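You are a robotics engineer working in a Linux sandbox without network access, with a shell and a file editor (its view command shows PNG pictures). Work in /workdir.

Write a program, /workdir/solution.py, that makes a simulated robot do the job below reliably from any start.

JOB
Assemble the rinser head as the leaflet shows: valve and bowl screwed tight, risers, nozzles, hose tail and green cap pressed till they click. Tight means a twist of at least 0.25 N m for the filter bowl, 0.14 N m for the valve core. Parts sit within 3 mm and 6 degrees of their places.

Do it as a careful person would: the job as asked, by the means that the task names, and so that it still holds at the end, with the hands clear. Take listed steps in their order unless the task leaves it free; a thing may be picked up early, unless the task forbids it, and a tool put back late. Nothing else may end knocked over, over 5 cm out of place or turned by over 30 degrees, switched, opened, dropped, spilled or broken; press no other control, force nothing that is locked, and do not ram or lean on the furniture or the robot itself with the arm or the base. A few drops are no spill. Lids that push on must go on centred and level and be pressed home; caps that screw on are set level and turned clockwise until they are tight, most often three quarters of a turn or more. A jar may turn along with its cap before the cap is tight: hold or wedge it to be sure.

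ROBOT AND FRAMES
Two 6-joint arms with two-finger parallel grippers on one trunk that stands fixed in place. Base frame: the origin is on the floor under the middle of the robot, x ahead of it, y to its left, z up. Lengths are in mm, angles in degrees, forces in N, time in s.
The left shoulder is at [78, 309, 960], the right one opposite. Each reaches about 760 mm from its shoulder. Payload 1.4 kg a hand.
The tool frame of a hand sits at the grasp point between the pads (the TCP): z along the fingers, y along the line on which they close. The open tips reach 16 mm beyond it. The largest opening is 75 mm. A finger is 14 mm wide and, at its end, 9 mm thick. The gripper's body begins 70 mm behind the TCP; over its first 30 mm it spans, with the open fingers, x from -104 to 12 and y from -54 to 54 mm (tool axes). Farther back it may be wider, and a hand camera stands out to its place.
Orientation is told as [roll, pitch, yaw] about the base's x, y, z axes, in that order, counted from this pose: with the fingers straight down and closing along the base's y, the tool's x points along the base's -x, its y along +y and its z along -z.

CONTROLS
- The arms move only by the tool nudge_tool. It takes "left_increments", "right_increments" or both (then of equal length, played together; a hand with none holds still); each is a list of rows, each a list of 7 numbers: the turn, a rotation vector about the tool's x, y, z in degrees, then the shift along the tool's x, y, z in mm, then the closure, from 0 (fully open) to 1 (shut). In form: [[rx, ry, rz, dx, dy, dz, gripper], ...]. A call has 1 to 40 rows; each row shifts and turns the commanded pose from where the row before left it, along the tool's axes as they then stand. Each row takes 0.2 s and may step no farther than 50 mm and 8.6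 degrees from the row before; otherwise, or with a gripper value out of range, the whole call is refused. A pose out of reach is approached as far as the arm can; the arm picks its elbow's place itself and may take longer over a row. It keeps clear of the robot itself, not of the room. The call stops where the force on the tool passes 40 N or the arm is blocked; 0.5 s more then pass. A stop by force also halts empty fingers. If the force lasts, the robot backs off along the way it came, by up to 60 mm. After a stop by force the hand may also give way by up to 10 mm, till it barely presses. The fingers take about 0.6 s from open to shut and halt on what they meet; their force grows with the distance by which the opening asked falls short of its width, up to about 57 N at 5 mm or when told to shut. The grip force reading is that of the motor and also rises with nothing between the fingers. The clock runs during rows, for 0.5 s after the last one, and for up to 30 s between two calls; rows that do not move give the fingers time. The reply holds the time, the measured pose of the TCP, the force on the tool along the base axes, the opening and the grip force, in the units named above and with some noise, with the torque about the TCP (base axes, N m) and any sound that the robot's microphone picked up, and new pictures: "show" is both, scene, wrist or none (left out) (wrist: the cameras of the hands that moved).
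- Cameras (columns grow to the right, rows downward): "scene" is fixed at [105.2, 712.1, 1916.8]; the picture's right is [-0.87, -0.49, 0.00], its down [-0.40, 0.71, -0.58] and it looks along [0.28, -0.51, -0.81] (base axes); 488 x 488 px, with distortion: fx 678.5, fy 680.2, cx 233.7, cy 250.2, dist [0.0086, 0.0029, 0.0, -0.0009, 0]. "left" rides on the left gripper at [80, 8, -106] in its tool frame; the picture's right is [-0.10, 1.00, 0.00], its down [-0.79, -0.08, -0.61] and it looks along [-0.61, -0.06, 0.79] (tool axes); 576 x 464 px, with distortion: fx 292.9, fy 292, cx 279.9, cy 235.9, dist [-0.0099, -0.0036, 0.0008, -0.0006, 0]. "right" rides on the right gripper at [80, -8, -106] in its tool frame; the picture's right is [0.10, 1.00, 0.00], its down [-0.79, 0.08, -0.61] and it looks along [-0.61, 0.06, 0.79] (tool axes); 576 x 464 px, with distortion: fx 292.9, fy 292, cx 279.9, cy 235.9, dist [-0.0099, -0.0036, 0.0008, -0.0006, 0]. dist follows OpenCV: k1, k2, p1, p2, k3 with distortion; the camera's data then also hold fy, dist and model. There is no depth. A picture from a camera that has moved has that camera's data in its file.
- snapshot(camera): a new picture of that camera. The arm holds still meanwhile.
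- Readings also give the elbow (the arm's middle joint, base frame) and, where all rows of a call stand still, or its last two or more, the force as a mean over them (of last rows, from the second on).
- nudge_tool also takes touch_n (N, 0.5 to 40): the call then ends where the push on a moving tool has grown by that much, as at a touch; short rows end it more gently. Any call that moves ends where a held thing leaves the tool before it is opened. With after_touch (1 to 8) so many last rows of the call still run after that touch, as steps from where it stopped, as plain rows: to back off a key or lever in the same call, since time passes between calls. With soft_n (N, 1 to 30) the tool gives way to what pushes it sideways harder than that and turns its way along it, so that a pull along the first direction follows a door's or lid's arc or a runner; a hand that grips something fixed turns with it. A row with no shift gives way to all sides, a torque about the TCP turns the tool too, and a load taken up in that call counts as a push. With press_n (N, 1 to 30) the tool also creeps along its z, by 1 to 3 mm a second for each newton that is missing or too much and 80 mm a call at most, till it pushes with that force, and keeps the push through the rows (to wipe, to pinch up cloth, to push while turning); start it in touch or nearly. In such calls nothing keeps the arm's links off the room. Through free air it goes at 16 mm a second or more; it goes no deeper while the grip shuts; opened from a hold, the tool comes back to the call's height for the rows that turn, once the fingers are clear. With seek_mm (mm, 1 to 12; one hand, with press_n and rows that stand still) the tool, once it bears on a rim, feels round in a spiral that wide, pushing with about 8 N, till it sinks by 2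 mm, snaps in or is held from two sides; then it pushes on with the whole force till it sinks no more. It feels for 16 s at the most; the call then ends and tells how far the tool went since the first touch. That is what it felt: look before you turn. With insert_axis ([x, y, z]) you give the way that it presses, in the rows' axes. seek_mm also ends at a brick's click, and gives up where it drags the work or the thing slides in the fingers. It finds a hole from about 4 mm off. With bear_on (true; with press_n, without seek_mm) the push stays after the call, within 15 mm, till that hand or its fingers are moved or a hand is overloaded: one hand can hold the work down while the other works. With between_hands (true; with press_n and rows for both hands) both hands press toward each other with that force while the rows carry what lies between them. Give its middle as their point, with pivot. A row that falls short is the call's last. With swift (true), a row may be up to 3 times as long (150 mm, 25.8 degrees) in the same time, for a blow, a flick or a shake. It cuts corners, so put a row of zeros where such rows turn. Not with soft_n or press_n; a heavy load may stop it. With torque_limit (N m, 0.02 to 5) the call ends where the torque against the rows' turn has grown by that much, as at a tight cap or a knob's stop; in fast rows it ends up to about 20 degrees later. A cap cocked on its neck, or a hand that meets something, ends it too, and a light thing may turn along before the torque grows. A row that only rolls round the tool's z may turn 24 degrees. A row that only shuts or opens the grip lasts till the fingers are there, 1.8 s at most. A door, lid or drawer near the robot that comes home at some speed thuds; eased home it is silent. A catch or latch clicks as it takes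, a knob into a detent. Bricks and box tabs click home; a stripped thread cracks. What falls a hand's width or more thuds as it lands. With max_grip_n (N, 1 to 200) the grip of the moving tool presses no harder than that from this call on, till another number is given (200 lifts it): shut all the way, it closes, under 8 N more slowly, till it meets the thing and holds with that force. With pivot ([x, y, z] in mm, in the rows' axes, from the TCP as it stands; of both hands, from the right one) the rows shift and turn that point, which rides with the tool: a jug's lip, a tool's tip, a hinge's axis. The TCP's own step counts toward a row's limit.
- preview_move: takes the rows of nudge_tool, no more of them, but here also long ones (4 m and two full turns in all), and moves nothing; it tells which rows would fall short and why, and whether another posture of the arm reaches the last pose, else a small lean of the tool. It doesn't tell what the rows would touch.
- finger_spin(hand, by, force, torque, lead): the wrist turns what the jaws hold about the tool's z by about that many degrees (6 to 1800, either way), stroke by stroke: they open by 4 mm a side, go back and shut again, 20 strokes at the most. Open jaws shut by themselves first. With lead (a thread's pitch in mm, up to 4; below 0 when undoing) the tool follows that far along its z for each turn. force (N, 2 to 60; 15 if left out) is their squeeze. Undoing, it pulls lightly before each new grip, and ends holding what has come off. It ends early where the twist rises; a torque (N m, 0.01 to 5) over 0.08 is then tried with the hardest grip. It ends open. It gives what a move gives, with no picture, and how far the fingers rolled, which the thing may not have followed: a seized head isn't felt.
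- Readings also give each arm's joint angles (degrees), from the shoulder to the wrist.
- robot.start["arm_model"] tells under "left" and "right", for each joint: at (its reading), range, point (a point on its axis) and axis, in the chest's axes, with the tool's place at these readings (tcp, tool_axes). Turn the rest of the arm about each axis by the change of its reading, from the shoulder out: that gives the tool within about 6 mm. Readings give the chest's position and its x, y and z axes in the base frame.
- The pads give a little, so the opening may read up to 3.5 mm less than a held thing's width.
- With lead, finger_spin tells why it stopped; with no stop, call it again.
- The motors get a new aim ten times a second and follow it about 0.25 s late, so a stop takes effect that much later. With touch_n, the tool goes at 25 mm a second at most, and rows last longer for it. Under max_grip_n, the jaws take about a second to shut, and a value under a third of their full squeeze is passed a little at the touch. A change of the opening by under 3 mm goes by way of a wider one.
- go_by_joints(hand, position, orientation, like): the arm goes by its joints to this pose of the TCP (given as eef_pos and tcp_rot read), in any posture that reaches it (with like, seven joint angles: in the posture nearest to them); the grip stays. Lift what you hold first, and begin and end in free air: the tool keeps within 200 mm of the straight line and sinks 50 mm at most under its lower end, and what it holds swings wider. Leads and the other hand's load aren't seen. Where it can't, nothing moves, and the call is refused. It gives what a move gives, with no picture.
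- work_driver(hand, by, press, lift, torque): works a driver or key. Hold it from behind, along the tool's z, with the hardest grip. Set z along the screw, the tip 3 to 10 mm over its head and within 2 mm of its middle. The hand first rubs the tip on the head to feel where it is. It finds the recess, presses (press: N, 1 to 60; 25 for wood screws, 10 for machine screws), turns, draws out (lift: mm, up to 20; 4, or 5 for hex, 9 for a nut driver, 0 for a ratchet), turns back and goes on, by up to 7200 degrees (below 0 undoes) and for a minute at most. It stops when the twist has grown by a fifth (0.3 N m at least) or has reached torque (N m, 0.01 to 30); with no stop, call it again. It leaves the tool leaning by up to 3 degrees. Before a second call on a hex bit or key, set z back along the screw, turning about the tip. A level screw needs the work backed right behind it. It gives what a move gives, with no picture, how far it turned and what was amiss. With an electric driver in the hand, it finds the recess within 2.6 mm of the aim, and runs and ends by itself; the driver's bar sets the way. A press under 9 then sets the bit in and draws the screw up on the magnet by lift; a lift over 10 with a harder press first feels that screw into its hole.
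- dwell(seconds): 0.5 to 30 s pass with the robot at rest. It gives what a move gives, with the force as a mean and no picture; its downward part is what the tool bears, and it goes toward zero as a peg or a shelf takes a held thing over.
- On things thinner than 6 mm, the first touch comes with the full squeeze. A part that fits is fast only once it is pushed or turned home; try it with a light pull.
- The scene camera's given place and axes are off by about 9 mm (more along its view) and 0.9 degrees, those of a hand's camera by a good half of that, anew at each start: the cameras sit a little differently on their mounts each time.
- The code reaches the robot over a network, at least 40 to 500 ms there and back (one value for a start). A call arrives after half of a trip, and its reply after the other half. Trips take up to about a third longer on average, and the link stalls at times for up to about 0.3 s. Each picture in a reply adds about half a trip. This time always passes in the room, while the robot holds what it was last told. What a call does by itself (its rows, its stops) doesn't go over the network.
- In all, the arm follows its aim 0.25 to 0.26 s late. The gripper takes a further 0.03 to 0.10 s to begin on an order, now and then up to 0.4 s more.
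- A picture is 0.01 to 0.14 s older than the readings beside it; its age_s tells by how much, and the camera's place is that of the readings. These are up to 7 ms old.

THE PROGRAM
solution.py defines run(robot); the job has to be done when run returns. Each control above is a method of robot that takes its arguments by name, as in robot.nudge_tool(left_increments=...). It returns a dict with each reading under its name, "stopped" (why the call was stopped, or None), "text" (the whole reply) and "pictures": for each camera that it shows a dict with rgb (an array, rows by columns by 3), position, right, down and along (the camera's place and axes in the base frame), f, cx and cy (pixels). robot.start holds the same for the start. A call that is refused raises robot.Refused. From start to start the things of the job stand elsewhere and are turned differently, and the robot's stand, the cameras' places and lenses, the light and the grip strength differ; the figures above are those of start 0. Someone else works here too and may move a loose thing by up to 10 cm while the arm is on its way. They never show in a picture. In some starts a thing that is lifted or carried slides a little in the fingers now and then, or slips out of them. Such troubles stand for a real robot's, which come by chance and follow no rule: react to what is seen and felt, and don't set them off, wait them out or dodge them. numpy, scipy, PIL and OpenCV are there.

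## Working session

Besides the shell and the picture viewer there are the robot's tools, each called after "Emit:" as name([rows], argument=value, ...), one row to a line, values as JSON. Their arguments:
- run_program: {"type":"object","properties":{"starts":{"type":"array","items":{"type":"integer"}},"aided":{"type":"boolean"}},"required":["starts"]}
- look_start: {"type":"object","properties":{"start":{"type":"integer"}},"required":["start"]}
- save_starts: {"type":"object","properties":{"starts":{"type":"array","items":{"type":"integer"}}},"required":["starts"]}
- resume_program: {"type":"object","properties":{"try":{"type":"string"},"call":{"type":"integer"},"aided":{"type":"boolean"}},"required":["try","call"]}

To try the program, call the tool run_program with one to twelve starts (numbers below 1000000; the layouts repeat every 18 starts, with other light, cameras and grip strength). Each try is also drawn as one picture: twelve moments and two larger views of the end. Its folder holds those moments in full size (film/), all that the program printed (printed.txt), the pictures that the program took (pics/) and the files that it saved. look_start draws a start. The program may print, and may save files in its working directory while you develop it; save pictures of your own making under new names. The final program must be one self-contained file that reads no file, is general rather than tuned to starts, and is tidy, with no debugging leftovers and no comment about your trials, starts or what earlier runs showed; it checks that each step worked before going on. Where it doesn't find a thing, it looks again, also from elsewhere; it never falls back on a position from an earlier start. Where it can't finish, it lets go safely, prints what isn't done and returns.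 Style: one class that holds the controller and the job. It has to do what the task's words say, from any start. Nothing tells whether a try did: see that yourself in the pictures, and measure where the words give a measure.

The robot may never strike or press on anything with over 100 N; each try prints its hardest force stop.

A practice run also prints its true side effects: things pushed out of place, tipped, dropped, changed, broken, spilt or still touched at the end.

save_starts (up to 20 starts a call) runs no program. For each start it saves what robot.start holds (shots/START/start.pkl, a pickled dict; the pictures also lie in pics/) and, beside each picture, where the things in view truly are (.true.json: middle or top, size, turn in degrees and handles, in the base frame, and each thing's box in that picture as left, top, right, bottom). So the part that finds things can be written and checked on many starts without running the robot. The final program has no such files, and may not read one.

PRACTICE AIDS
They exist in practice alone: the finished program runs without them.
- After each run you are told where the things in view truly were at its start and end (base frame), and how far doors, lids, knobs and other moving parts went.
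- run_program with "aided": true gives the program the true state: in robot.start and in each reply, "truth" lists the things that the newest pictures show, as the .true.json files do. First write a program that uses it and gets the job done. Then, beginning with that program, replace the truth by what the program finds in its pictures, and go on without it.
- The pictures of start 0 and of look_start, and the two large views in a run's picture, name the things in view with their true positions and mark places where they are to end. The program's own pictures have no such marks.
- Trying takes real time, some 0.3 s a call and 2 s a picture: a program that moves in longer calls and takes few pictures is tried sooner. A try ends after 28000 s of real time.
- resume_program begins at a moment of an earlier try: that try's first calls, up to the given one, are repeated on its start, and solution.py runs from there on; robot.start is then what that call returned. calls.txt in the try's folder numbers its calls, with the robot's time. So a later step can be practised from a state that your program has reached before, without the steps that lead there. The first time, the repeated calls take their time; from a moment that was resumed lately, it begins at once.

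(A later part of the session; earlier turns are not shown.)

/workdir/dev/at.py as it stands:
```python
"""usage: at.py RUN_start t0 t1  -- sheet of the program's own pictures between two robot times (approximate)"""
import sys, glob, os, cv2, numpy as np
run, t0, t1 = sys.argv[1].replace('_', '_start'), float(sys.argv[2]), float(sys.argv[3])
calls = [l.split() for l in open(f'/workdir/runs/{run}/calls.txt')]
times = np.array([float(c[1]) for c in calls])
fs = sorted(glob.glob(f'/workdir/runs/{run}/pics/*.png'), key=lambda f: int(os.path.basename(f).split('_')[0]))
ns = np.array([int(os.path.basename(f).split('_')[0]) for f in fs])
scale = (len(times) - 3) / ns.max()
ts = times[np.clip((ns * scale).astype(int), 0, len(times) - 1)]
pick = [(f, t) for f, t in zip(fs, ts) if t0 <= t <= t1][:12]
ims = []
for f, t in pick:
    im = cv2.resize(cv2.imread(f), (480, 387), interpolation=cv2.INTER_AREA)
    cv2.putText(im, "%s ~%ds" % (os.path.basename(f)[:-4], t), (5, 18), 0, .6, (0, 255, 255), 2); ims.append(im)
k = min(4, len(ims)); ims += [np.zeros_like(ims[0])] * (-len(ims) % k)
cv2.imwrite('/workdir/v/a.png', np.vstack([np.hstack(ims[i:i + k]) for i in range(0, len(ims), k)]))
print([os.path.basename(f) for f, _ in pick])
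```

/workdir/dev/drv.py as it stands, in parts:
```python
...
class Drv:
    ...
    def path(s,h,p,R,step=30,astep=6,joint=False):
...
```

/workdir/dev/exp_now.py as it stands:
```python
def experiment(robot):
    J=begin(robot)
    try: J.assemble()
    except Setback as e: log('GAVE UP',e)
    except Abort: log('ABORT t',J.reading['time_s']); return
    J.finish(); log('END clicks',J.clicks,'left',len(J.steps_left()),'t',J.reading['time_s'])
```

```bash
cd /workdir; export OMP_NUM_THREADS=1; cat > /tmp/ends_035.txt <<'EOF'
60: rinser manifold middle [505.0, -225.0, 760.0], turned 89.0 degrees; bowl seal middle [540.0, -157.0, 766.0], turned 18.0 degrees; filter cartridge middle [541.0, -157.0, 794.0], turned 16.0 degrees; spray bar middle [459.0, -224.0, 813.0], turned 89.0 degrees; filter bowl middle [541.0, -157.0, 800.0], turned 58.0 degrees; hose tail middle [538.0, -315.0, 776.0], turned -24.0 degrees; valve core middle [539.0, -247.0, 776.0], turned 107.0 degrees; valve cap middle [539.0, -247.0, 798.0], turned -92.0 degrees; riser pipe middle [458.0, -284.0, 782.0], turned 155.0 degrees; riser pipe middle [460.0, -164.0, 782.0], turned 150.0 degrees; spray nozzle middle [458.0, -299.0, 831.0], turned 158.0 degrees; spray nozzle middle [460.0, -150.0, 831.0], turned 61.0 degrees; spray nozzle middle [459.0, -249.0, 831.0], turned 180.0 degrees; spray nozzle middle [459.0, -200.0, 832.0], turned -151.0 degrees
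61: rinser manifold middle [548.0, -293.0, 760.0], turned -95.0 degrees; bowl seal middle [509.0, -357.0, 766.0], turned 35.0 degrees; filter cartridge middle [508.0, -358.0, 794.0], turned 65.0 degrees; spray bar middle [594.0, -297.0, 813.0], turned 86.0 degrees; filter bowl middle [508.0, -357.0, 800.0], turned 35.0 degrees; hose tail middle [521.0, -200.0, 776.0], turned 22.0 degrees; valve core middle [515.0, -268.0, 776.0], turned 99.0 degrees; valve cap middle [515.0, -268.0, 798.0], turned 46.0 degrees; riser pipe middle [589.0, -356.0, 782.0], turned -4.0 degrees; riser pipe middle [599.0, -237.0, 782.0], turned 175.0 degrees; spray nozzle middle [596.0, -272.0, 831.0], turned -172.0 degrees; spray nozzle middle [600.0, -222.0, 831.0], turned 92.0 degrees; spray nozzle middle [592.0, -322.0, 831.0], turned -59.0 degrees; spray nozzle middle [588.0, -371.0, 831.0], turned 96.0 degrees
62: rinser manifold middle [547.0, -301.0, 760.0], turned -173.0 degrees; bowl seal middle [475.0, -275.0, 766.0], turned 160.0 degrees; filter cartridge middle [476.0, -275.0, 794.0], turned 53.0 degrees; spray bar middle [553.0, -347.0, 813.0], turned -173.0 degrees; filter bowl middle [475.0, -275.0, 800.0], turned 167.0 degrees; hose tail middle [632.0, -255.0, 776.0], turned -118.0 degrees; valve core middle [564.0, -264.0, 776.0], turned 1.0 degrees; valve cap middle [564.0, -264.0, 798.0], turned -70.0 degrees; riser pipe middle [493.0, -354.0, 782.0], turned -112.0 degrees; riser pipe middle [612.0, -340.0, 782.0], turned -163.0 degrees; spray nozzle middle [478.0, -356.0, 831.0], turned 32.0 degrees; spray nozzle middle [627.0, -338.0, 831.0], turned -90.0 degrees; spray nozzle middle [528.0, -350.0, 832.0], turned -114.0 degrees; spray nozzle middle [577.0, -344.0, 831.0],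 turned 174.0 degrees
63: rinser manifold middle [535.0, -194.0, 760.0], turned 118.0 degrees; bowl seal middle [534.0, -117.0, 766.0], turned 140.0 degrees; filter cartridge middle [535.0, -118.0, 794.0], turned 97.0 degrees; spray bar middle [495.0, -214.0, 813.0], turned 118.0 degrees; filter bowl middle [535.0, -117.0, 800.0], turned 116.0 degrees; hose tail middle [608.0, -257.0, 777.0], turned 105.0 degrees; valve core middle [577.0, -197.0, 777.0], turned 117.0 degrees; valve cap middle [577.0, -197.0, 798.0], turned 134.0 degrees; riser pipe middle [467.0, -162.0, 782.0], turned -124.0 degrees; riser pipe middle [522.0, -268.0, 783.0], turned 120.0 degrees; spray nozzle middle [530.0, -281.0, 832.0], turned 28.0 degrees; spray nozzle middle [483.0, -192.0, 831.0], turned 158.0 degrees; spray nozzle middle [506.0, -236.0, 831.0], turned 157.0 degrees; spray nozzle middle [460.0, -148.0, 831.0], turned -43.0 degrees
64: rinser manifold middle [522.0, -253.0, 760.0], turned 54.0 degrees; filter cartridge middle [590.0, -218.0, 794.0], turned 90.0 degrees; spray bar middle [485.0, -227.0, 813.0], turned -126.0 degrees; filter bowl middle [591.0, -218.0, 800.0], turned -48.0 degrees; hose tail middle [498.0, -347.0, 776.0], turned -23.0 degrees; valve core middle [538.0, -291.0, 776.0], turned 150.0 degrees; valve cap middle [538.0, -291.0, 798.0], turned -42.0 degrees; riser pipe middle [520.0, -178.0, 782.0], turned 4.0 degrees; riser pipe middle [450.0, -275.0, 782.0], turned -30.0 degrees; spray nozzle middle [442.0, -288.0, 831.0], turned -158.0 degrees; spray nozzle middle [500.0, -206.0, 831.0], turned 6.0 degrees; spray nozzle middle [529.0, -166.0, 831.0], turned -72.0 degrees; spray nozzle middle [471.0, -247.0, 831.0], turned -126.0 degrees
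65: rinser manifold middle [427.0, -112.0, 760.0], turned 93.0 degrees; bowl seal middle [460.0, -43.0, 766.0], turned -9.0 degrees; filter cartridge middle [460.0, -43.0, 794.0], turned -164.0 degrees; spray bar middle [382.0, -115.0, 813.0], turned -88.0 degrees; filter bowl middle [459.0, -43.0, 800.0], turned -149.0 degrees; hose tail middle [467.0, -201.0, 776.0], turned 60.0 degrees; valve core middle [463.0, -133.0, 776.0], turned 30.0 degrees; valve cap middle [463.0, -133.0, 798.0], turned -51.0 degrees; riser pipe middle [379.0, -55.0, 782.0], turned -91.0 degrees; riser pipe middle [384.0, -174.0, 782.0], turned 52.0 degrees; spray nozzle middle [383.0, -140.0, 831.0], turned 71.0 degrees; spray nozzle middle [381.0, -90.0, 831.0], turned 108.0 degrees; spray nozzle middle [378.0, -40.0, 831.0], turned 131.0 degrees; spray nozzle middle [385.0, -190.0, 831.0], turned 22.0 degrees
66: rinser manifold middle [546.0, -123.0, 760.0], turned -180.0 degrees; bowl seal middle [478.0, -88.0, 766.0], turned 172.0 degrees; filter cartridge middle [477.0, -89.0, 794.0], turned 170.0 degrees; spray bar middle [546.0, -169.0, 813.0], turned -180.0 degrees; filter bowl middle [478.0, -88.0, 800.0], turned 114.0 degrees; hose tail middle [636.0, -88.0, 776.0], turned 41.0 degrees; valve core middle [568.0, -88.0, 776.0], turned 94.0 degrees; valve cap middle [568.0, -88.0, 798.0], turned 32.0 degrees; riser pipe middle [606.0, -169.0, 782.0], turned 166.0 degrees; riser pipe middle [486.0, -169.0, 782.0], turned 62.0 degrees; spray nozzle middle [471.0, -170.0, 831.0], turned -43.0 degrees; spray nozzle middle [621.0, -169.0, 832.0], turned 52.0 degrees; spray nozzle middle [571.0, -169.0, 831.0], turned 60.0 degrees; spray nozzle middle [521.0, -169.0, 831.0], turned 158.0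 degrees
67: rinser manifold middle [474.0, -159.0, 760.0], turned -12.0 degrees; filter cartridge middle [533.0, -207.0, 794.0], turned 86.0 degrees; spray bar middle [483.0, -115.0, 813.0], turned -12.0 degrees; filter bowl middle [533.0, -207.0, 800.0], turned -127.0 degrees; hose tail middle [379.0, -175.0, 776.0], turned 142.0 degrees; valve core middle [445.0, -189.0, 776.0], turned -36.0 degrees; valve cap middle [445.0, -189.0, 798.0], turned -117.0 degrees; riser pipe middle [542.0, -126.0, 782.0], turned -5.0 degrees; riser pipe middle [425.0, -102.0, 782.0], turned 50.0 degrees; spray nozzle middle [410.0, -99.0, 831.0], turned 46.0 degrees; spray nozzle middle [557.0, -130.0, 831.0], turned -72.0 degrees; spray nozzle middle [508.0, -120.0, 831.0], turned -109.0 degrees; spray nozzle middle [459.0, -109.0, 831.0], turned -51.0 degrees
68: rinser manifold middle [554.0, -306.0, 760.0], turned -126.0 degrees; filter cartridge middle [486.0, -341.0, 794.0], turned -50.0 degrees; spray bar middle [591.0, -334.0, 813.0], turned -126.0 degrees; filter bowl middle [486.0, -340.0, 800.0], turned -128.0 degrees; hose tail middle [580.0, -213.0, 776.0], turned -56.0 degrees; valve core middle [539.0, -268.0, 776.0], turned 2.0 degrees; valve cap middle [539.0, -268.0, 798.0], turned -153.0 degrees; riser pipe middle [556.0, -382.0, 782.0], turned 102.0 degrees; riser pipe middle [627.0, -285.0, 782.0], turned 10.0 degrees; spray nozzle middle [636.0, -274.0, 831.0], turned 156.0 degrees; spray nozzle middle [577.0, -354.0, 831.0], turned -9.0 degrees; spray nozzle middle [547.0, -394.0, 831.0], turned 5.0 degrees; spray nozzle middle [606.0, -314.0, 831.0], turned 64.0 degrees
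69: rinser manifold middle [477.0, -148.0, 760.0], turned 85.0 degrees; bowl seal middle [518.0, -84.0, 766.0], turned 85.0 degrees; filter cartridge middle [518.0, -84.0, 794.0], turned -133.0 degrees; spray bar middle [431.0, -144.0, 813.0], turned 85.0 degrees; filter bowl middle [518.0, -84.0, 800.0], turned 17.0 degrees; hose tail middle [504.0, -241.0, 776.0], turned -23.0 degrees; valve core middle [510.0, -173.0, 776.0], turned 118.0 degrees; valve cap middle [510.0, -173.0, 798.0], turned -125.0 degrees; riser pipe middle [426.0, -204.0, 782.0], turned 70.0 degrees; riser pipe middle [437.0, -84.0, 782.0], turned -169.0 degrees; spray nozzle middle [424.0, -218.0, 831.0], turned 113.0 degrees; spray nozzle middle [433.0, -119.0, 831.0], turned -171.0 degrees; spray nozzle middle [429.0, -169.0, 831.0], turned -78.0 degrees; spray nozzle middle [438.0, -69.0, 831.0], turned -37.0 degrees
70: rinser manifold middle [516.0, -320.0, 760.0], turned -94.0 degrees; bowl seal middle [476.0, -386.0, 766.0], turned 47.0 degrees; filter cartridge middle [476.0, -385.0, 794.0], turned -131.0 degrees; spray bar middle [561.0, -323.0, 813.0], turned 86.0 degrees; filter bowl middle [476.0, -386.0, 800.0], turned 113.0 degrees; hose tail middle [487.0, -228.0, 776.0], turned -38.0 degrees; valve core middle [482.0, -296.0, 776.0], turned 20.0 degrees; valve cap middle [482.0, -296.0, 798.0], turned 143.0 degrees; riser pipe middle [566.0, -264.0, 782.0], turned -147.0 degrees; riser pipe middle [557.0, -383.0, 782.0], turned -73.0 degrees; spray nozzle middle [556.0, -398.0, 831.0], turned 64.0 degrees; spray nozzle middle [566.0, -248.0, 831.0], turned 154.0 degrees; spray nozzle middle [559.0, -348.0, 831.0], turned -19.0 degrees; spray nozzle middle [563.0, -298.0, 831.0],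 turned -140.0 degrees
71: rinser manifold middle [522.0, -156.0, 760.0], turned -151.0 degrees; bowl seal middle [446.0, -159.0, 766.0], turned -168.0 degrees; filter cartridge middle [445.0, -159.0, 794.0], turned 173.0 degrees; spray bar middle [545.0, -196.0, 813.0], turned 29.0 degrees; filter bowl middle [446.0, -159.0, 800.0], turned -35.0 degrees; hose tail middle [584.0, -82.0, 776.0], turned 178.0 degrees; valve core middle [524.0, -115.0, 776.0], turned 116.0 degrees; valve cap middle [524.0, -115.0, 798.0], turned -35.0 degrees; riser pipe middle [597.0, -167.0, 782.0], turned 33.0 degrees; riser pipe middle [492.0, -226.0, 782.0], turned -57.0 degrees; spray nozzle middle [567.0, -184.0, 831.0], turned -167.0 degrees; spray nozzle middle [479.0, -233.0, 831.0], turned 35.0 degrees; spray nozzle middle [523.0, -208.0, 831.0], turned -36.0 degrees; spray nozzle middle [610.0, -160.0, 832.0], turned -154.0 degrees
EOF
python3 dev/ends.py /tmp/ends_035.txt
python3 - <<'EOF'
import glob, os, cv2, numpy as np
ims = []
for d in sorted(glob.glob('/workdir/runs/035_start*')):
    fs = sorted(glob.glob(d + '/pics/*.png'), key=lambda f: int(os.path.basename(f).split('_')[0]))
    for f in fs[-2:]:
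        im = cv2.imread(f)[:290, 60:516]
        im = cv2.resize(im, (470, 299), interpolation=cv2.INTER_CUBIC)
        cv2.putText(im, d[-7:] + ' ' + os.path.basename(f)[:-4], (5, 18), 0, .6, (0, 255, 255), 2); ims.append(im)
cv2.imwrite('/workdir/v/ends.png', np.vstack([np.hstack(ims[i:i + 4]) for i in range(0, len(ims), 4)]))
EOF
```

```text
60 parts listed 13 worst distance 1.4 worst height 1
61 parts listed 13 worst distance 1.9 worst height 0
62 parts listed 13 worst distance 1.1 worst height 1
63 parts listed 13 worst distance 1.7 worst height 1
64 parts listed 12 worst distance 1.9 worst height 0
65 parts listed 13 worst distance 1.8 worst height 0
66 parts listed 13 worst distance 1.4 worst height 1
67 parts listed 12 worst distance 1.1 worst height 0
68 parts listed 12 worst distance 1.8 worst height 0
69 parts listed 13 worst distance 1.0 worst height 0
70 parts listed 13 worst distance 1.2 worst height 0
71 parts listed 13 worst distance 1.0 worst height 1
```

View /workdir/v/ends.png

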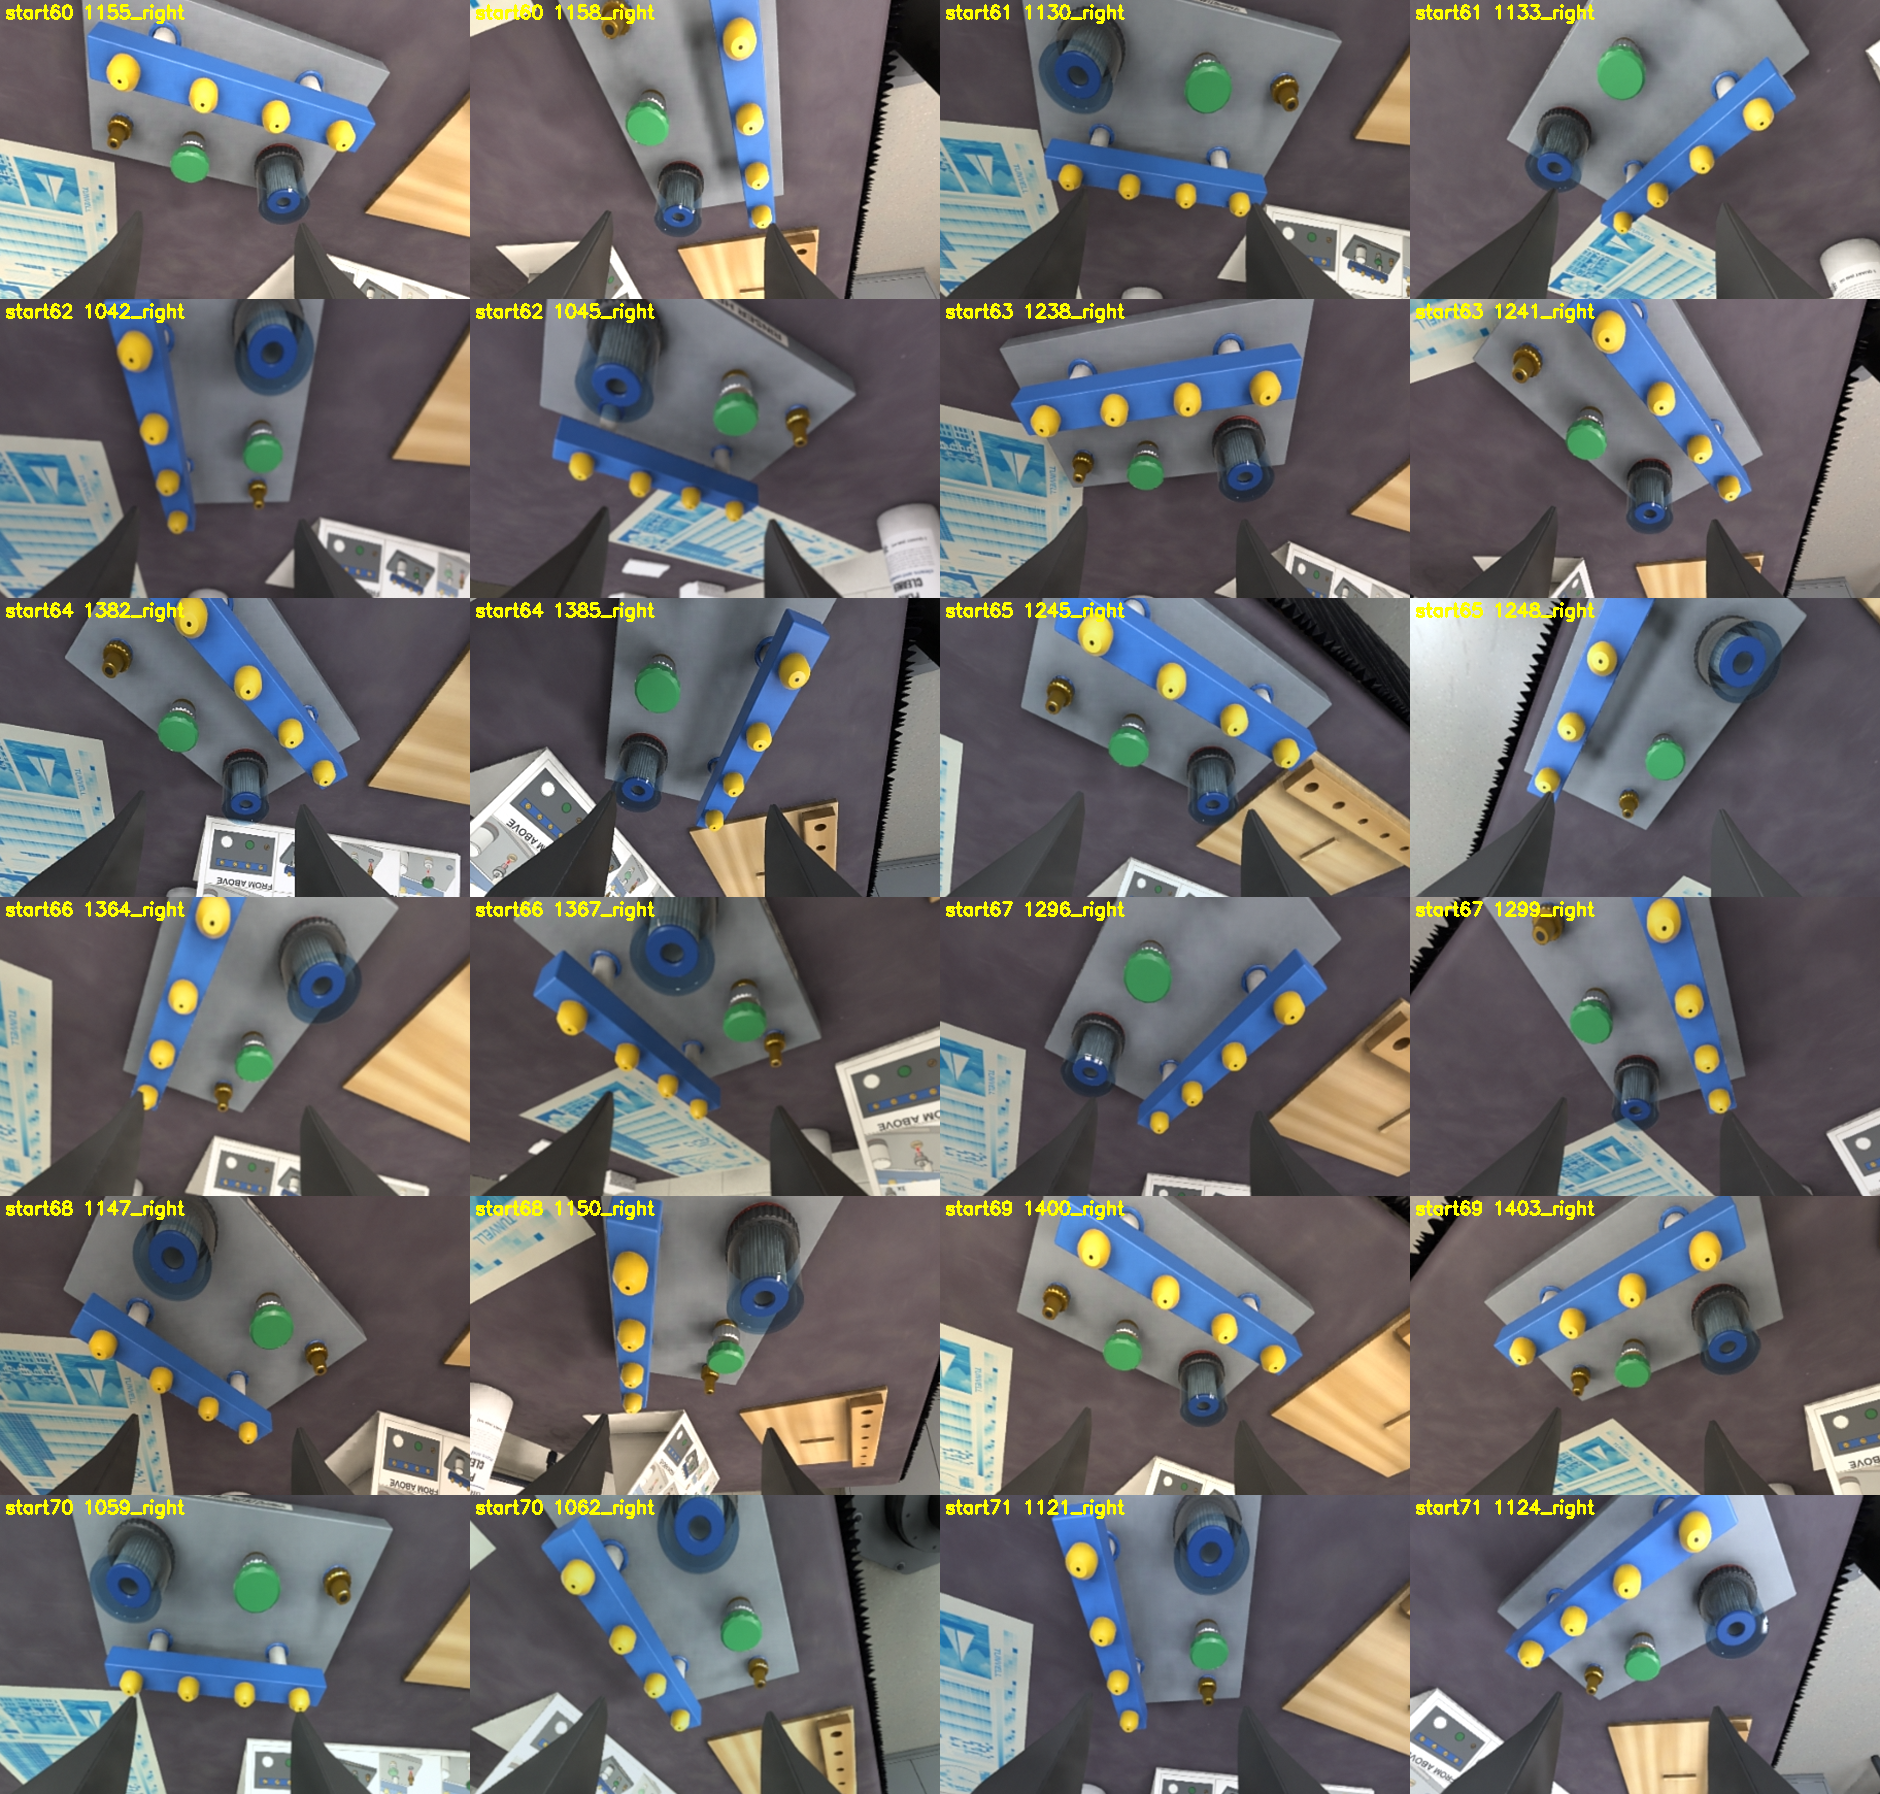

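```bash
cd /workdir; export OMP_NUM_THREADS=1; python3 - <<'EOF'
import glob, os, cv2, numpy as np
ims = []
for s, tt in ((64, 1858), (67, 1488), (68, 1565)):
    d = '/workdir/runs/035_start%d' % s
    fs = sorted(glob.glob(d + '/pics/*.png'), key=lambda f: int(os.path.basename(f).split('_')[0]))
    ns = np.array([int(os.path.basename(f).split('_')[0]) for f in fs])
    gaps = np.nonzero(np.diff(ns) > 60)[0]
    k = gaps[0]
    for f in (fs[k - 12], fs[k - 8], fs[k - 3], fs[k]):
        im = cv2.resize(cv2.imread(f)[:290, 60:516], (470, 299), interpolation=cv2.INTER_CUBIC)
        cv2.putText(im, d[-7:] + ' ' + os.path.basename(f)[:-4], (5, 18), 0, .6, (0, 255, 255), 2); ims.append(im)
cv2.imwrite('/workdir/v/b.png', np.vstack([np.hstack(ims[i:i + 4]) for i in range(0, len(ims), 4)]))
EOF
python3 dev/at.py 035_61 1000 1260; grep -n -i -E "twist|strain" dev/exp.py | head; grep -i -E "twist|strain" runs/033_start30/log.txt | tail -40 | cut -c1-160
```

```text
['580_right.png', '583_right.png', '586_right.png', '601_right.png', '605_right.png', '615_right.png', '619_right.png', '622_right.png', '625_right.png', '634_right.png', '637_right.png', '652_left.png']
35:        p=s.held[view.hand]; b=p.in_hand; f=super().see_in_hand(view); d=untwist(p.in_hand@inv(b))
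76:    def stroke(s,hand,tools,strains):
77:        n=s.robot.n; off=(s.tool(hand)-tools[0])[:3,3].round(1); r=super().stroke(hand,tools,strains); log('  stroke',s.held[hand].turned,'off',off,'calls',s.robot.n-n,np.round(strains,2),r); return r
91:        r=super().lookout(hand,part,tool); a=norm(untwist(inv(r)@tool)[3:])
```

View /workdir/v/b.png

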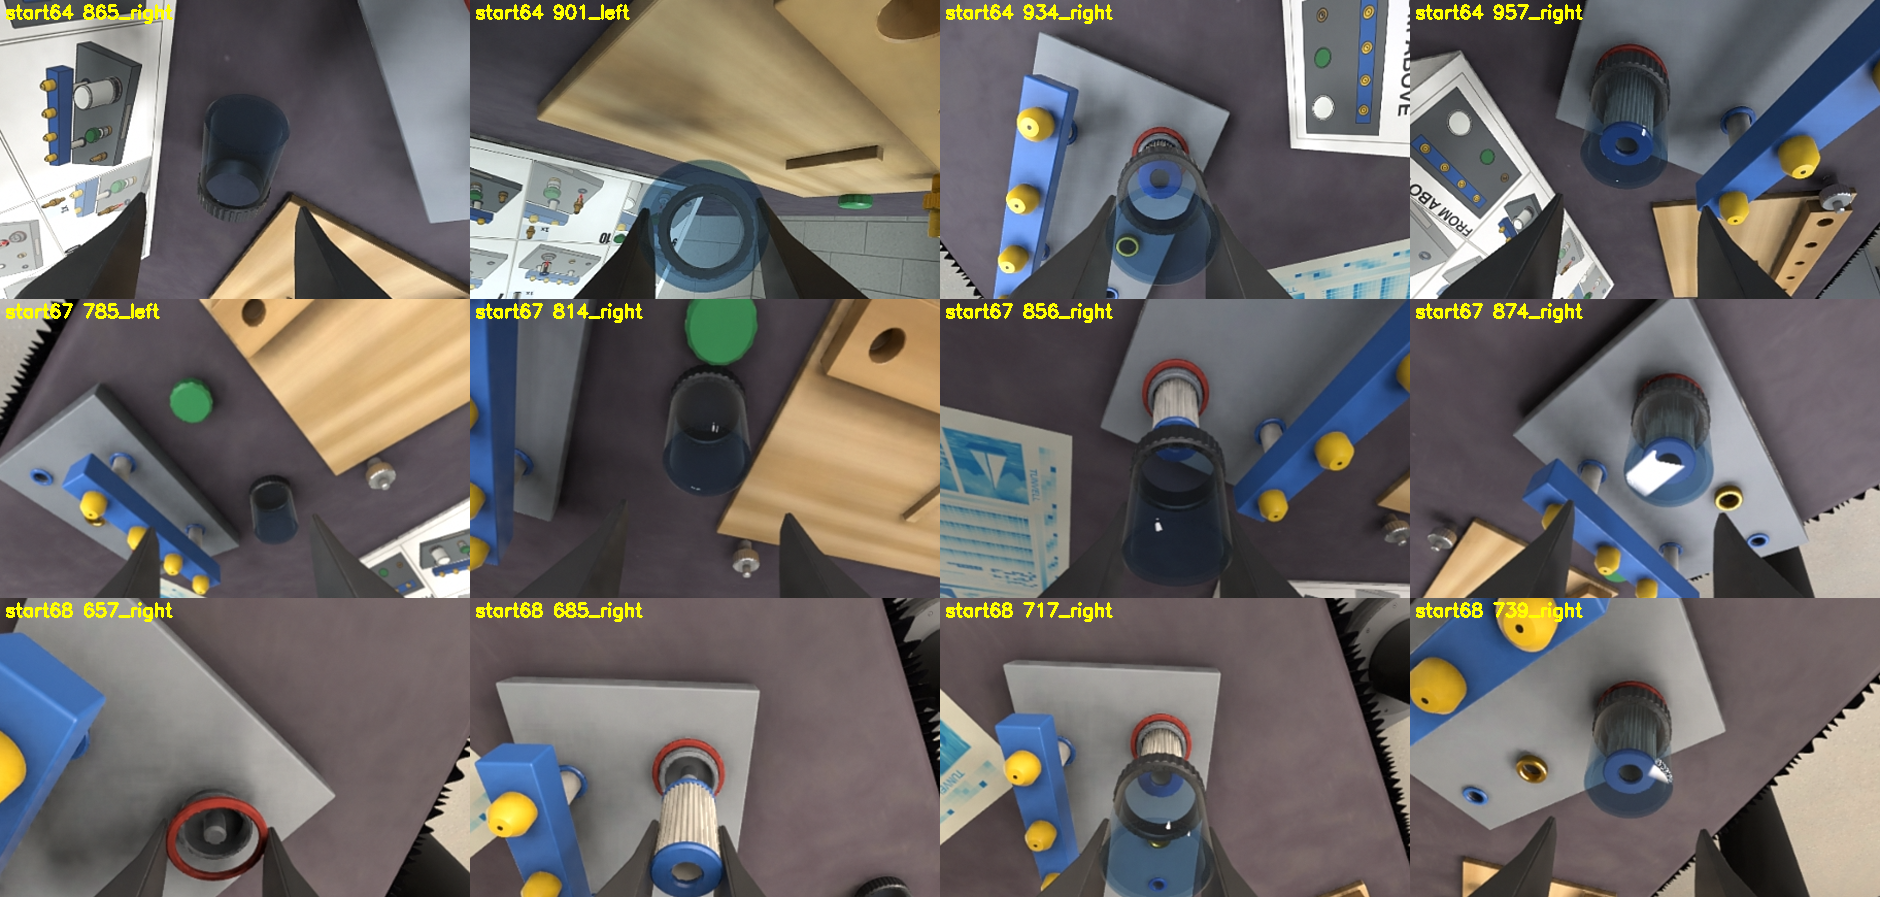

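View /workdir/v/a.png

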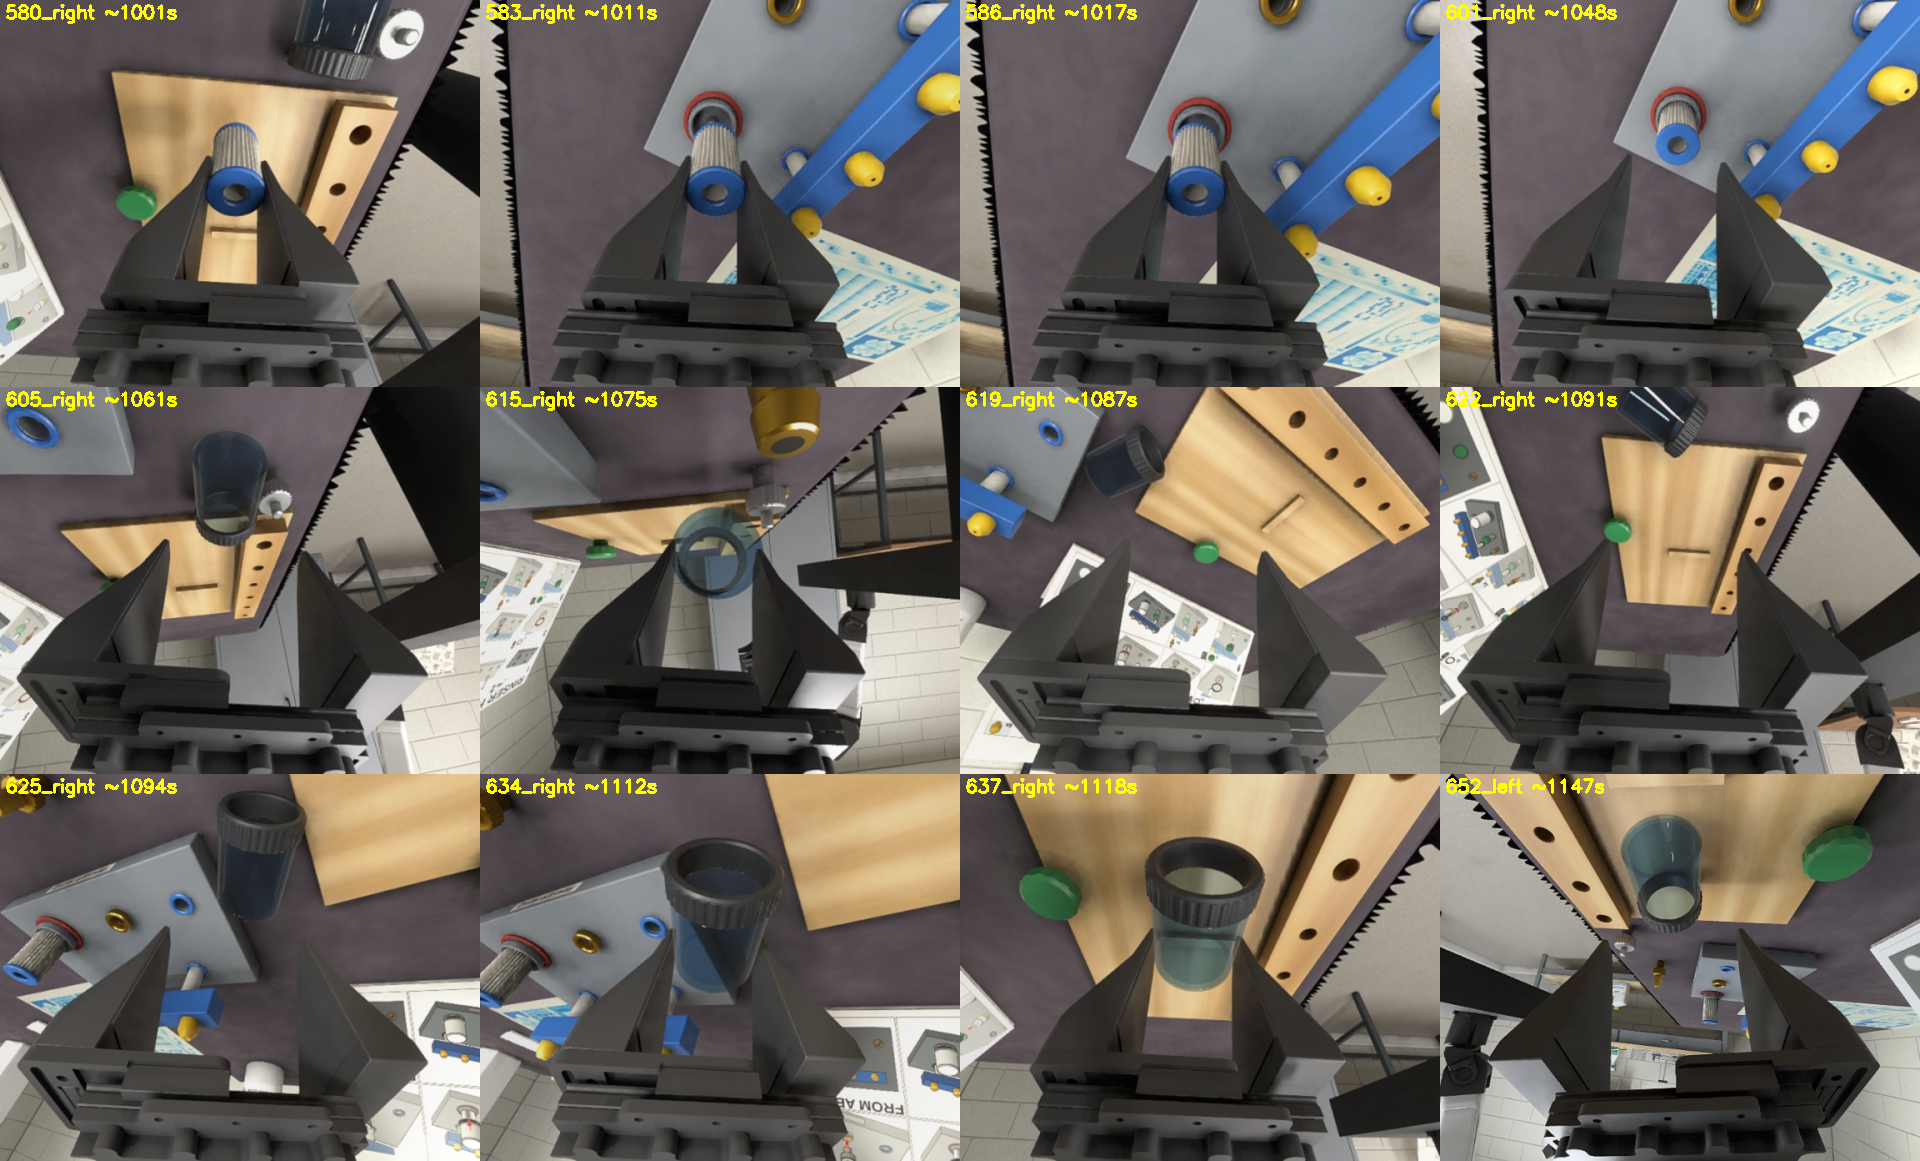

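```bash
cd /workdir; ls dev; grep -l torque_limit dev/* runs/*/solution.py 2>/dev/null | head -20; grep -h "  stroke" runs/033_start30/log.txt | cut -c1-150 | tail -32; ls runs/033_start30 | head -20; sed -n 1,200p src/f_motion.py
```

```text
__pycache__
at.py
boot.py
br.py
brief.sh
build.sh
cal.py
calls.py
ck.py
collect_old.py
drv.py
ed.py
em.py
ends.py
endsheet.py
exp.py
exp1.py
exp_full.py
exp_now.py
exp_short.py
fingerfit.py
fnd.py
free.py
harness.py
js.py
kin.py
learn.py
lg.sh
lint.py
man005.pkl
met.py
mfit.py
mock.py
moved.py
mysheet.py
plantest.py
plot.py
portrait.py
prof.py
prof2.py
pv.py
recal.py
sh.py
shapefit.py
srv.py
stub.py
tcal.py
touch.py
tower.py
vw.py
  stroke 228.0 off [-0.2  0.3  0.1] calls 9 [] False
  stroke 456.0 off [-0.5 -1.1 -1.4] calls 9 [] False
  stroke 684.0 off [-0.9 -1.  -2.5] calls 9 [] False
  stroke 912.0 off [-1.   0.4 -0.5] calls 12 [] False
  stroke 1096.0 off [-1.8  0.1 -0.5] calls 17 [0.51 0.68] True
  stroke 60.0 off [-1.2 -1.6 -1.2] calls 3 [] False
  stroke 120.0 off [-0.6 -0.2  1.9] calls 3 [] False
  stroke 180.0 off [-0.7 -0.3  1.7] calls 3 [] False
  stroke 240.0 off [-0.1  0.7 -0.8] calls 3 [] False
  stroke 300.0 off [-1.3  0.1  0.9] calls 3 [] False
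  stroke 360.0 off [-0.4  0.1  0.9] calls 3 [] False
  stroke 420.0 off [-1.8  0.8 -1.5] calls 3 [] False
  stroke 480.0 off [-2.3  1.4 -1.1] calls 3 [] False
  stroke 540.0 off [-1.6  0.9 -0. ] calls 3 [] False
  stroke 600.0 off [-1.  -0.6  1.8] calls 3 [] False
  stroke 660.0 off [-1.3 -0.6  1.7] calls 3 [] False
  stroke 720.0 off [-1.4 -1.1  1.5] calls 3 [] False
  stroke 780.0 off [-1.8 -0.5  1.3] calls 3 [] False
  stroke 840.0 off [-0.8 -0.   1.9] calls 3 [] False
  stroke 900.0 off [-0.5 -0.4  0.7] calls 3 [] False
  stroke 960.0 off [-0.1 -0.3 -0.4] calls 3 [] False
  stroke 1020.0 off [-1.5 -0.1 -0.4] calls 6 [] False
  stroke 1080.0 off [-1.2 -1.1  1.2] calls 6 [] False
  stroke 1140.0 off [ 0.5 -0.6 -0.4] calls 6 [] False
  stroke 1200.0 off [-0.7 -0.7  1.8] calls 6 [] False
  stroke 1260.0 off [ 0.5 -0.9  1.5] calls 8 [0.2  0.27 0.26 0.25] False
  stroke 1284.0 off [-1.7 -0.9 -0.9] calls 7 [0.2  0.27 0.26 0.25 0.31 0.34 0.21 0.23 0.2  0.38] True
calls.pkl
calls.txt
film
film.png
log.txt
my
pics
printed.txt
solution.py
    # ------------------------------------------------------------ moving

    def motors_for(self, hand, poses):
        """The motors' angles that truly put the tool at these poses."""
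        q = inverse(hand, frame(-self.error[hand][6:9]) @ inv(self.fix[hand]) @ poses) - self.error[hand][:6]
        return 2 * q - bent(q, 0)

    def pose_at(self, hand, q):
        return self.fix[hand] @ true_forward(hand, bent(q, 0), self.error[hand])

    def note(self, reading):
        """Takes in the robot's reply, and counts the clicks in it."""
        self.reading, sounds = reading, sounds_in(reading["text"])
        self.clicks += sounds.count("snap") - sounds.count("pop")
        self.pops += sounds.count("pop")

    def play(self, hand, aims, **options):
        """Sends the arm's aim through these poses; returns why it stopped, if it did."""
        rows, last = [], self.aim[hand]
        for aim in aims:
            step = untwist(inv(last) @ aim)
            count = int(max(norm(step[:3]) / 48, norm(step[3:]) / 8.4)) + 1
            for between in [last @ twist(step * k / count) for k in range(1, count + 1)]:
                row = untwist(inv(last) @ between)
                rows.append(([*map(float, np.roll(row, 3)), 1 - self.gap[hand] / FULL_GAP], between))
                last = between
        while rows:
            chunk, rows = rows[:40], rows[40:]
            try:
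                self.note(self.robot.nudge_tool(**{hand + "_increments": [row for row, _ in chunk]}, **options))
            except self.robot.Refused as refusal:
                raise Setback(f"a move was refused ({refusal})") from refusal
            self.aim[hand] = chunk[-1][1]
            if self.reading["stopped"]:
                self.aim[hand] = self.tool_reading(hand)
                self.posture[hand] = self.anchor[hand] = self.joints(hand)
            self.check_hold(hand)
            if self.reading["stopped"]:
                return self.reading["stopped"]
        return None

    def check_hold(self, hand):
        part = self.held[hand]
        if part and self.reading[hand + "_finger_gap"] < 0.4 * part.width:
            self.held[hand] = None
            if part.seat is None:
                part.pose, part.lost = self.rested(part.kind, self.tool(hand) @ part.in_hand), True
            raise Setback(f"the {part.kind} slipped out of the fingers")

    def follow(self, hand, path, loads=0.0, **options):
        """Moves the joints along a path of angles, each one aimed ahead by what friction and loads hold it back."""
        aims = []
        for q, load in zip(np.add(path, self.bias[hand]), loads * np.ones(np.shape(path))):
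            moves = np.abs(q - self.anchor[hand]) > 0.1
            self.sense[hand] = np.where(moves, np.sign(q - self.anchor[hand]), self.sense[hand])
            self.anchor[hand] = np.where(moves, q, self.anchor[hand])
            aims.append(q + load + self.sense[hand] * (JOINT_LAG + BACKLASH))
        self.posture[hand] = path[-1]
        return self.drive(hand, aims + aims[-1:], **options)

    def drive(self, hand, aims, **options):
        """Sends the arm's aim through these joint angles, which are kept clear of the joints' ends."""
        return self.play(hand, [forward(hand, q) for q in np.clip(aims, JOINT_LOW + 1, JOINT_HIGH - 1)], **options)

    def restate_aim(self, hand):
        """Tells the robot the arm's aim outright: stops and rows that fall short put the count of rows off."""
        aim = self.aim[hand]
        angles = Rotation.from_matrix(aim[:3, :3] @ FINGERS_DOWN).as_euler("xyz", degrees=True)
        try:
            self.note(self.robot.go_by_joints(hand=hand, position=aim[:3, 3].tolist(), orientation=angles.tolist(),
                                              like=list(self.reading[hand + "_joint angles"])))
        except self.robot.Refused:
            pass

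    def steering(self, hand, point, q):
        """Joint angles per mm that shift a point of the tool by elbow and wrist, which stick least."""
        slopes = slopes_of(lambda change: apply(forward(hand, q + change), point), 6)[1] * [0, 0, 1, 1, 1, 0]
        return slopes.T @ inv(slopes @ slopes.T + 0.1 * np.eye(3))

    def steered(self, hand, goal, point, offset):
        """Joint angles that put a point of the tool off its place in a pose, if possible with the shoulder as there."""
        q, target = self.raised(hand, goal, 0), apply(goal, point) + offset
        start = q = np.where(np.abs(q - self.posture[hand]) < [0.4, 0.7, 0, 0, 0, 0], self.posture[hand], q)
        for _ in range(4):
            q = q + self.steering(hand, point, q) @ (target - apply(self.pose_at(hand, q), point))
        if joint_margin(q) > 0.5 and np.abs(q - start).max() < 3 + 0.35 * norm(offset):
            return q
        return self.raised(hand, frame(offset) @ goal, 0)

    def balked(self, hand, what):
        """Notes that the pose a hand is making for has gone badly, so that plans avoid it; returns the setback."""
        self.spoilt[hand].append(self.goal[hand])
        self.shaken |= any(norm(middle_of(part) - self.goal[hand][:3, 3]) < 130 for part in self.fitted())
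        return Setback(what)

    def bad_record(self, hand, tools):
        """A cost for tool poses that are like those that have gone badly."""
        return sum(7.0 * ((norm(tools[..., :3, 3] - pose[:3, 3], axis=-1) < 20)
                          & ((tools[..., :3, :3] * pose[:3, :3]).sum((-1, -2)) > 2.9)) for pose in self.spoilt[hand])

    def learn(self, hand, point, meant, share=0.8):
        """Makes up from now on for a share of what a point of the tool has missed its place by.

        The shoulder is left where it has stuck, and leant downward into its friction so that it stays there.
        """
        miss = meant - apply(self.tool(hand), point)
        if norm(miss) > 25 or norm(miss) > 10 and norm(self.reading[hand + "_ft_force"]) > 8:
            raise self.balked(hand, f"the {hand} hand met something")
        bias = np.clip(self.bias[hand] + share * self.steering(hand, point, self.posture[hand]) @ miss, -3.5, 3.5)
        bias[:2] = (self.joints(hand) + USUAL_BIAS - self.posture[hand])[:2]
        self.bias[hand], self.sense[hand][:2] = bias, (0, 0.5)
        self.anchor[hand] = np.r_[(self.posture[hand] + bias)[:2], self.anchor[hand][2:]]
        return miss

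    def approach(self, hand, goal, way, heights, point=None):
        """Comes toward a pose along a way through free air, in steps that each make up for the last one's miss."""
        self.goal[hand] = goal
        if point is None:
            point = self.held[hand].in_hand[:3, 3] if self.held[hand] else np.zeros(3)
        for height in heights:
            q = self.steered(hand, goal, point, way * height)
            if self.follow(hand, self.sweep(hand, [self.posture[hand], q], 7)):
                raise self.balked(hand, f"the {hand} hand met something")
            miss = self.learn(hand, point, apply(goal, point) + way * height, 0.7)
        return miss

    def ease(self, hand):
        """Takes the joints to be where they are meant to be, nothing learnt; returns an aim that keeps them so."""
        self.posture[hand], self.bias[hand] = self.motors_for(hand, self.tool(hand)), USUAL_BIAS
        self.sense[hand], self.anchor[hand] = np.zeros(6), self.posture[hand] + USUAL_BIAS
        return self.anchor[hand]

    def arrive(self, hand, goal, leeway):
        """Takes the tool the last bit to a pose, till it is within the leeway along each of its axes.

        The joints are aimed a little short of what friction takes, and farther only when they stay stuck.
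        """
        miss = self.approach(hand, goal, Z, (leeway[2] / 2,)) - Z * leeway[2] / 2
        shares, stuck = np.zeros(6), np.zeros(6)
        for count in range(14):
            if norm(miss @ goal[:3, :3] / leeway) < 1 + 0.06 * count or shares.max() > 1.7:
                break
            aim, before = self.ease(hand), self.joints(hand)
            steering = self.steering(hand, np.zeros(3), aim)
            if abs(miss[2]) > 0.6 * leeway[2]:
                step = steering @ np.clip(miss, -5, 5)
            else:
                step = np.r_[0, 0, 0, np.linalg.pinv(inv(steering[2:5])[:2, 1:]) @ miss[:2], 0]
            step *= np.abs(step) > 0.12
            shares = np.where(step * stuck > 0, shares + 0.35, 0)
            self.drive(hand, [aim + 0.85 * step + np.sign(step) * JOINT_LAG * (CREEP_SHARE + shares)] * 2)
            stuck = step * (np.abs(self.joints(hand) - before) < np.clip(0.4 * np.abs(step), 0.05, 0.25))
            miss = (goal - self.tool(hand))[:3, 3]
        self.ease(hand)
        if np.max(np.abs(miss @ goal[:3, :3]) - leeway) > 2.5:
            raise self.balked(hand, f"the {hand} hand's fingers met something")

    def lower(self, hand, point, most):
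        """Lowers a point of the tool in small steps, till it rests on something or has been sent that far."""
        levels, clicks = [apply(self.tool(hand), point)[2]], self.clicks
        for _ in range(int(most / 2)):
            stop = self.follow(hand, [self.posture[hand] - 2 * self.steering(hand, point, self.posture[hand])[:, 2]])
            levels.append(apply(self.tool(hand), point)[2])
            if stop or self.clicks != clicks or len(levels) > 2 and levels[-3] - levels[-1] < 1.8:
                break

    def load(self, hand, point, force, q):
        """How far to aim the joints ahead of their angles to push with a force at a point of the tool."""
        return force @ slopes_of(lambda change: apply(forward(hand, q + change), point), 6)[1] / STIFFNESS

    def push(self, hand, point, forces, rows=3, slant=np.zeros(3)):
        """Takes the downward push at a point of the tool from one force to another, slanted by so much."""
        aim = self.ease(hand)
        loads = np.outer(np.linspace(*forces, rows + 1)[1:], self.load(hand, point, slant - Z, aim))
        return self.drive(hand, aim + loads)

    def sweep(self, hand, stations, step):
        """Joint angles through some postures, the tool moving by about so many mm a row."""
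        path = []
        for start, goal in zip(stations, stations[1:]):
            poses = [forward(hand, start + (goal - start) * share) for share in np.linspace(0, 1, 7)]
            ways = [untwist(inv(a) @ b) for a, b in zip(poses, poses[1:])]
            count = int(6 * max(max(norm(way[:3]), 5.5 * norm(way[3:])) for way in ways) / step) + 1
            path += [start + (goal - start) * k / count for k in range(1, count + 1)]

    def travel(self, hand, goal):
        """Takes the tool to a pose elsewhere, with the other arm parked."""
        other = HANDS[1 - HANDS.index(hand)]
        if goal is not PARK[hand] and norm(self.tool(other)[:3, 3] - PARK[other][:3, 3]) > 60:
            self.travel(other, PARK[other])
        self.fix[hand] = np.eye(4)
        self.go(hand, goal)

    def go(self, hand, goal):
        """Takes the tool to a pose by the lowest way that clears everything."""
        self.bias[hand] = USUAL_BIAS
        part, start = self.held[hand], self.tool(hand)
        points, needs = hand_at(max(self.reading[hand + "_finger_gap"], self.gap[hand]) + 10), HAND[:, 3]
        if part:
```

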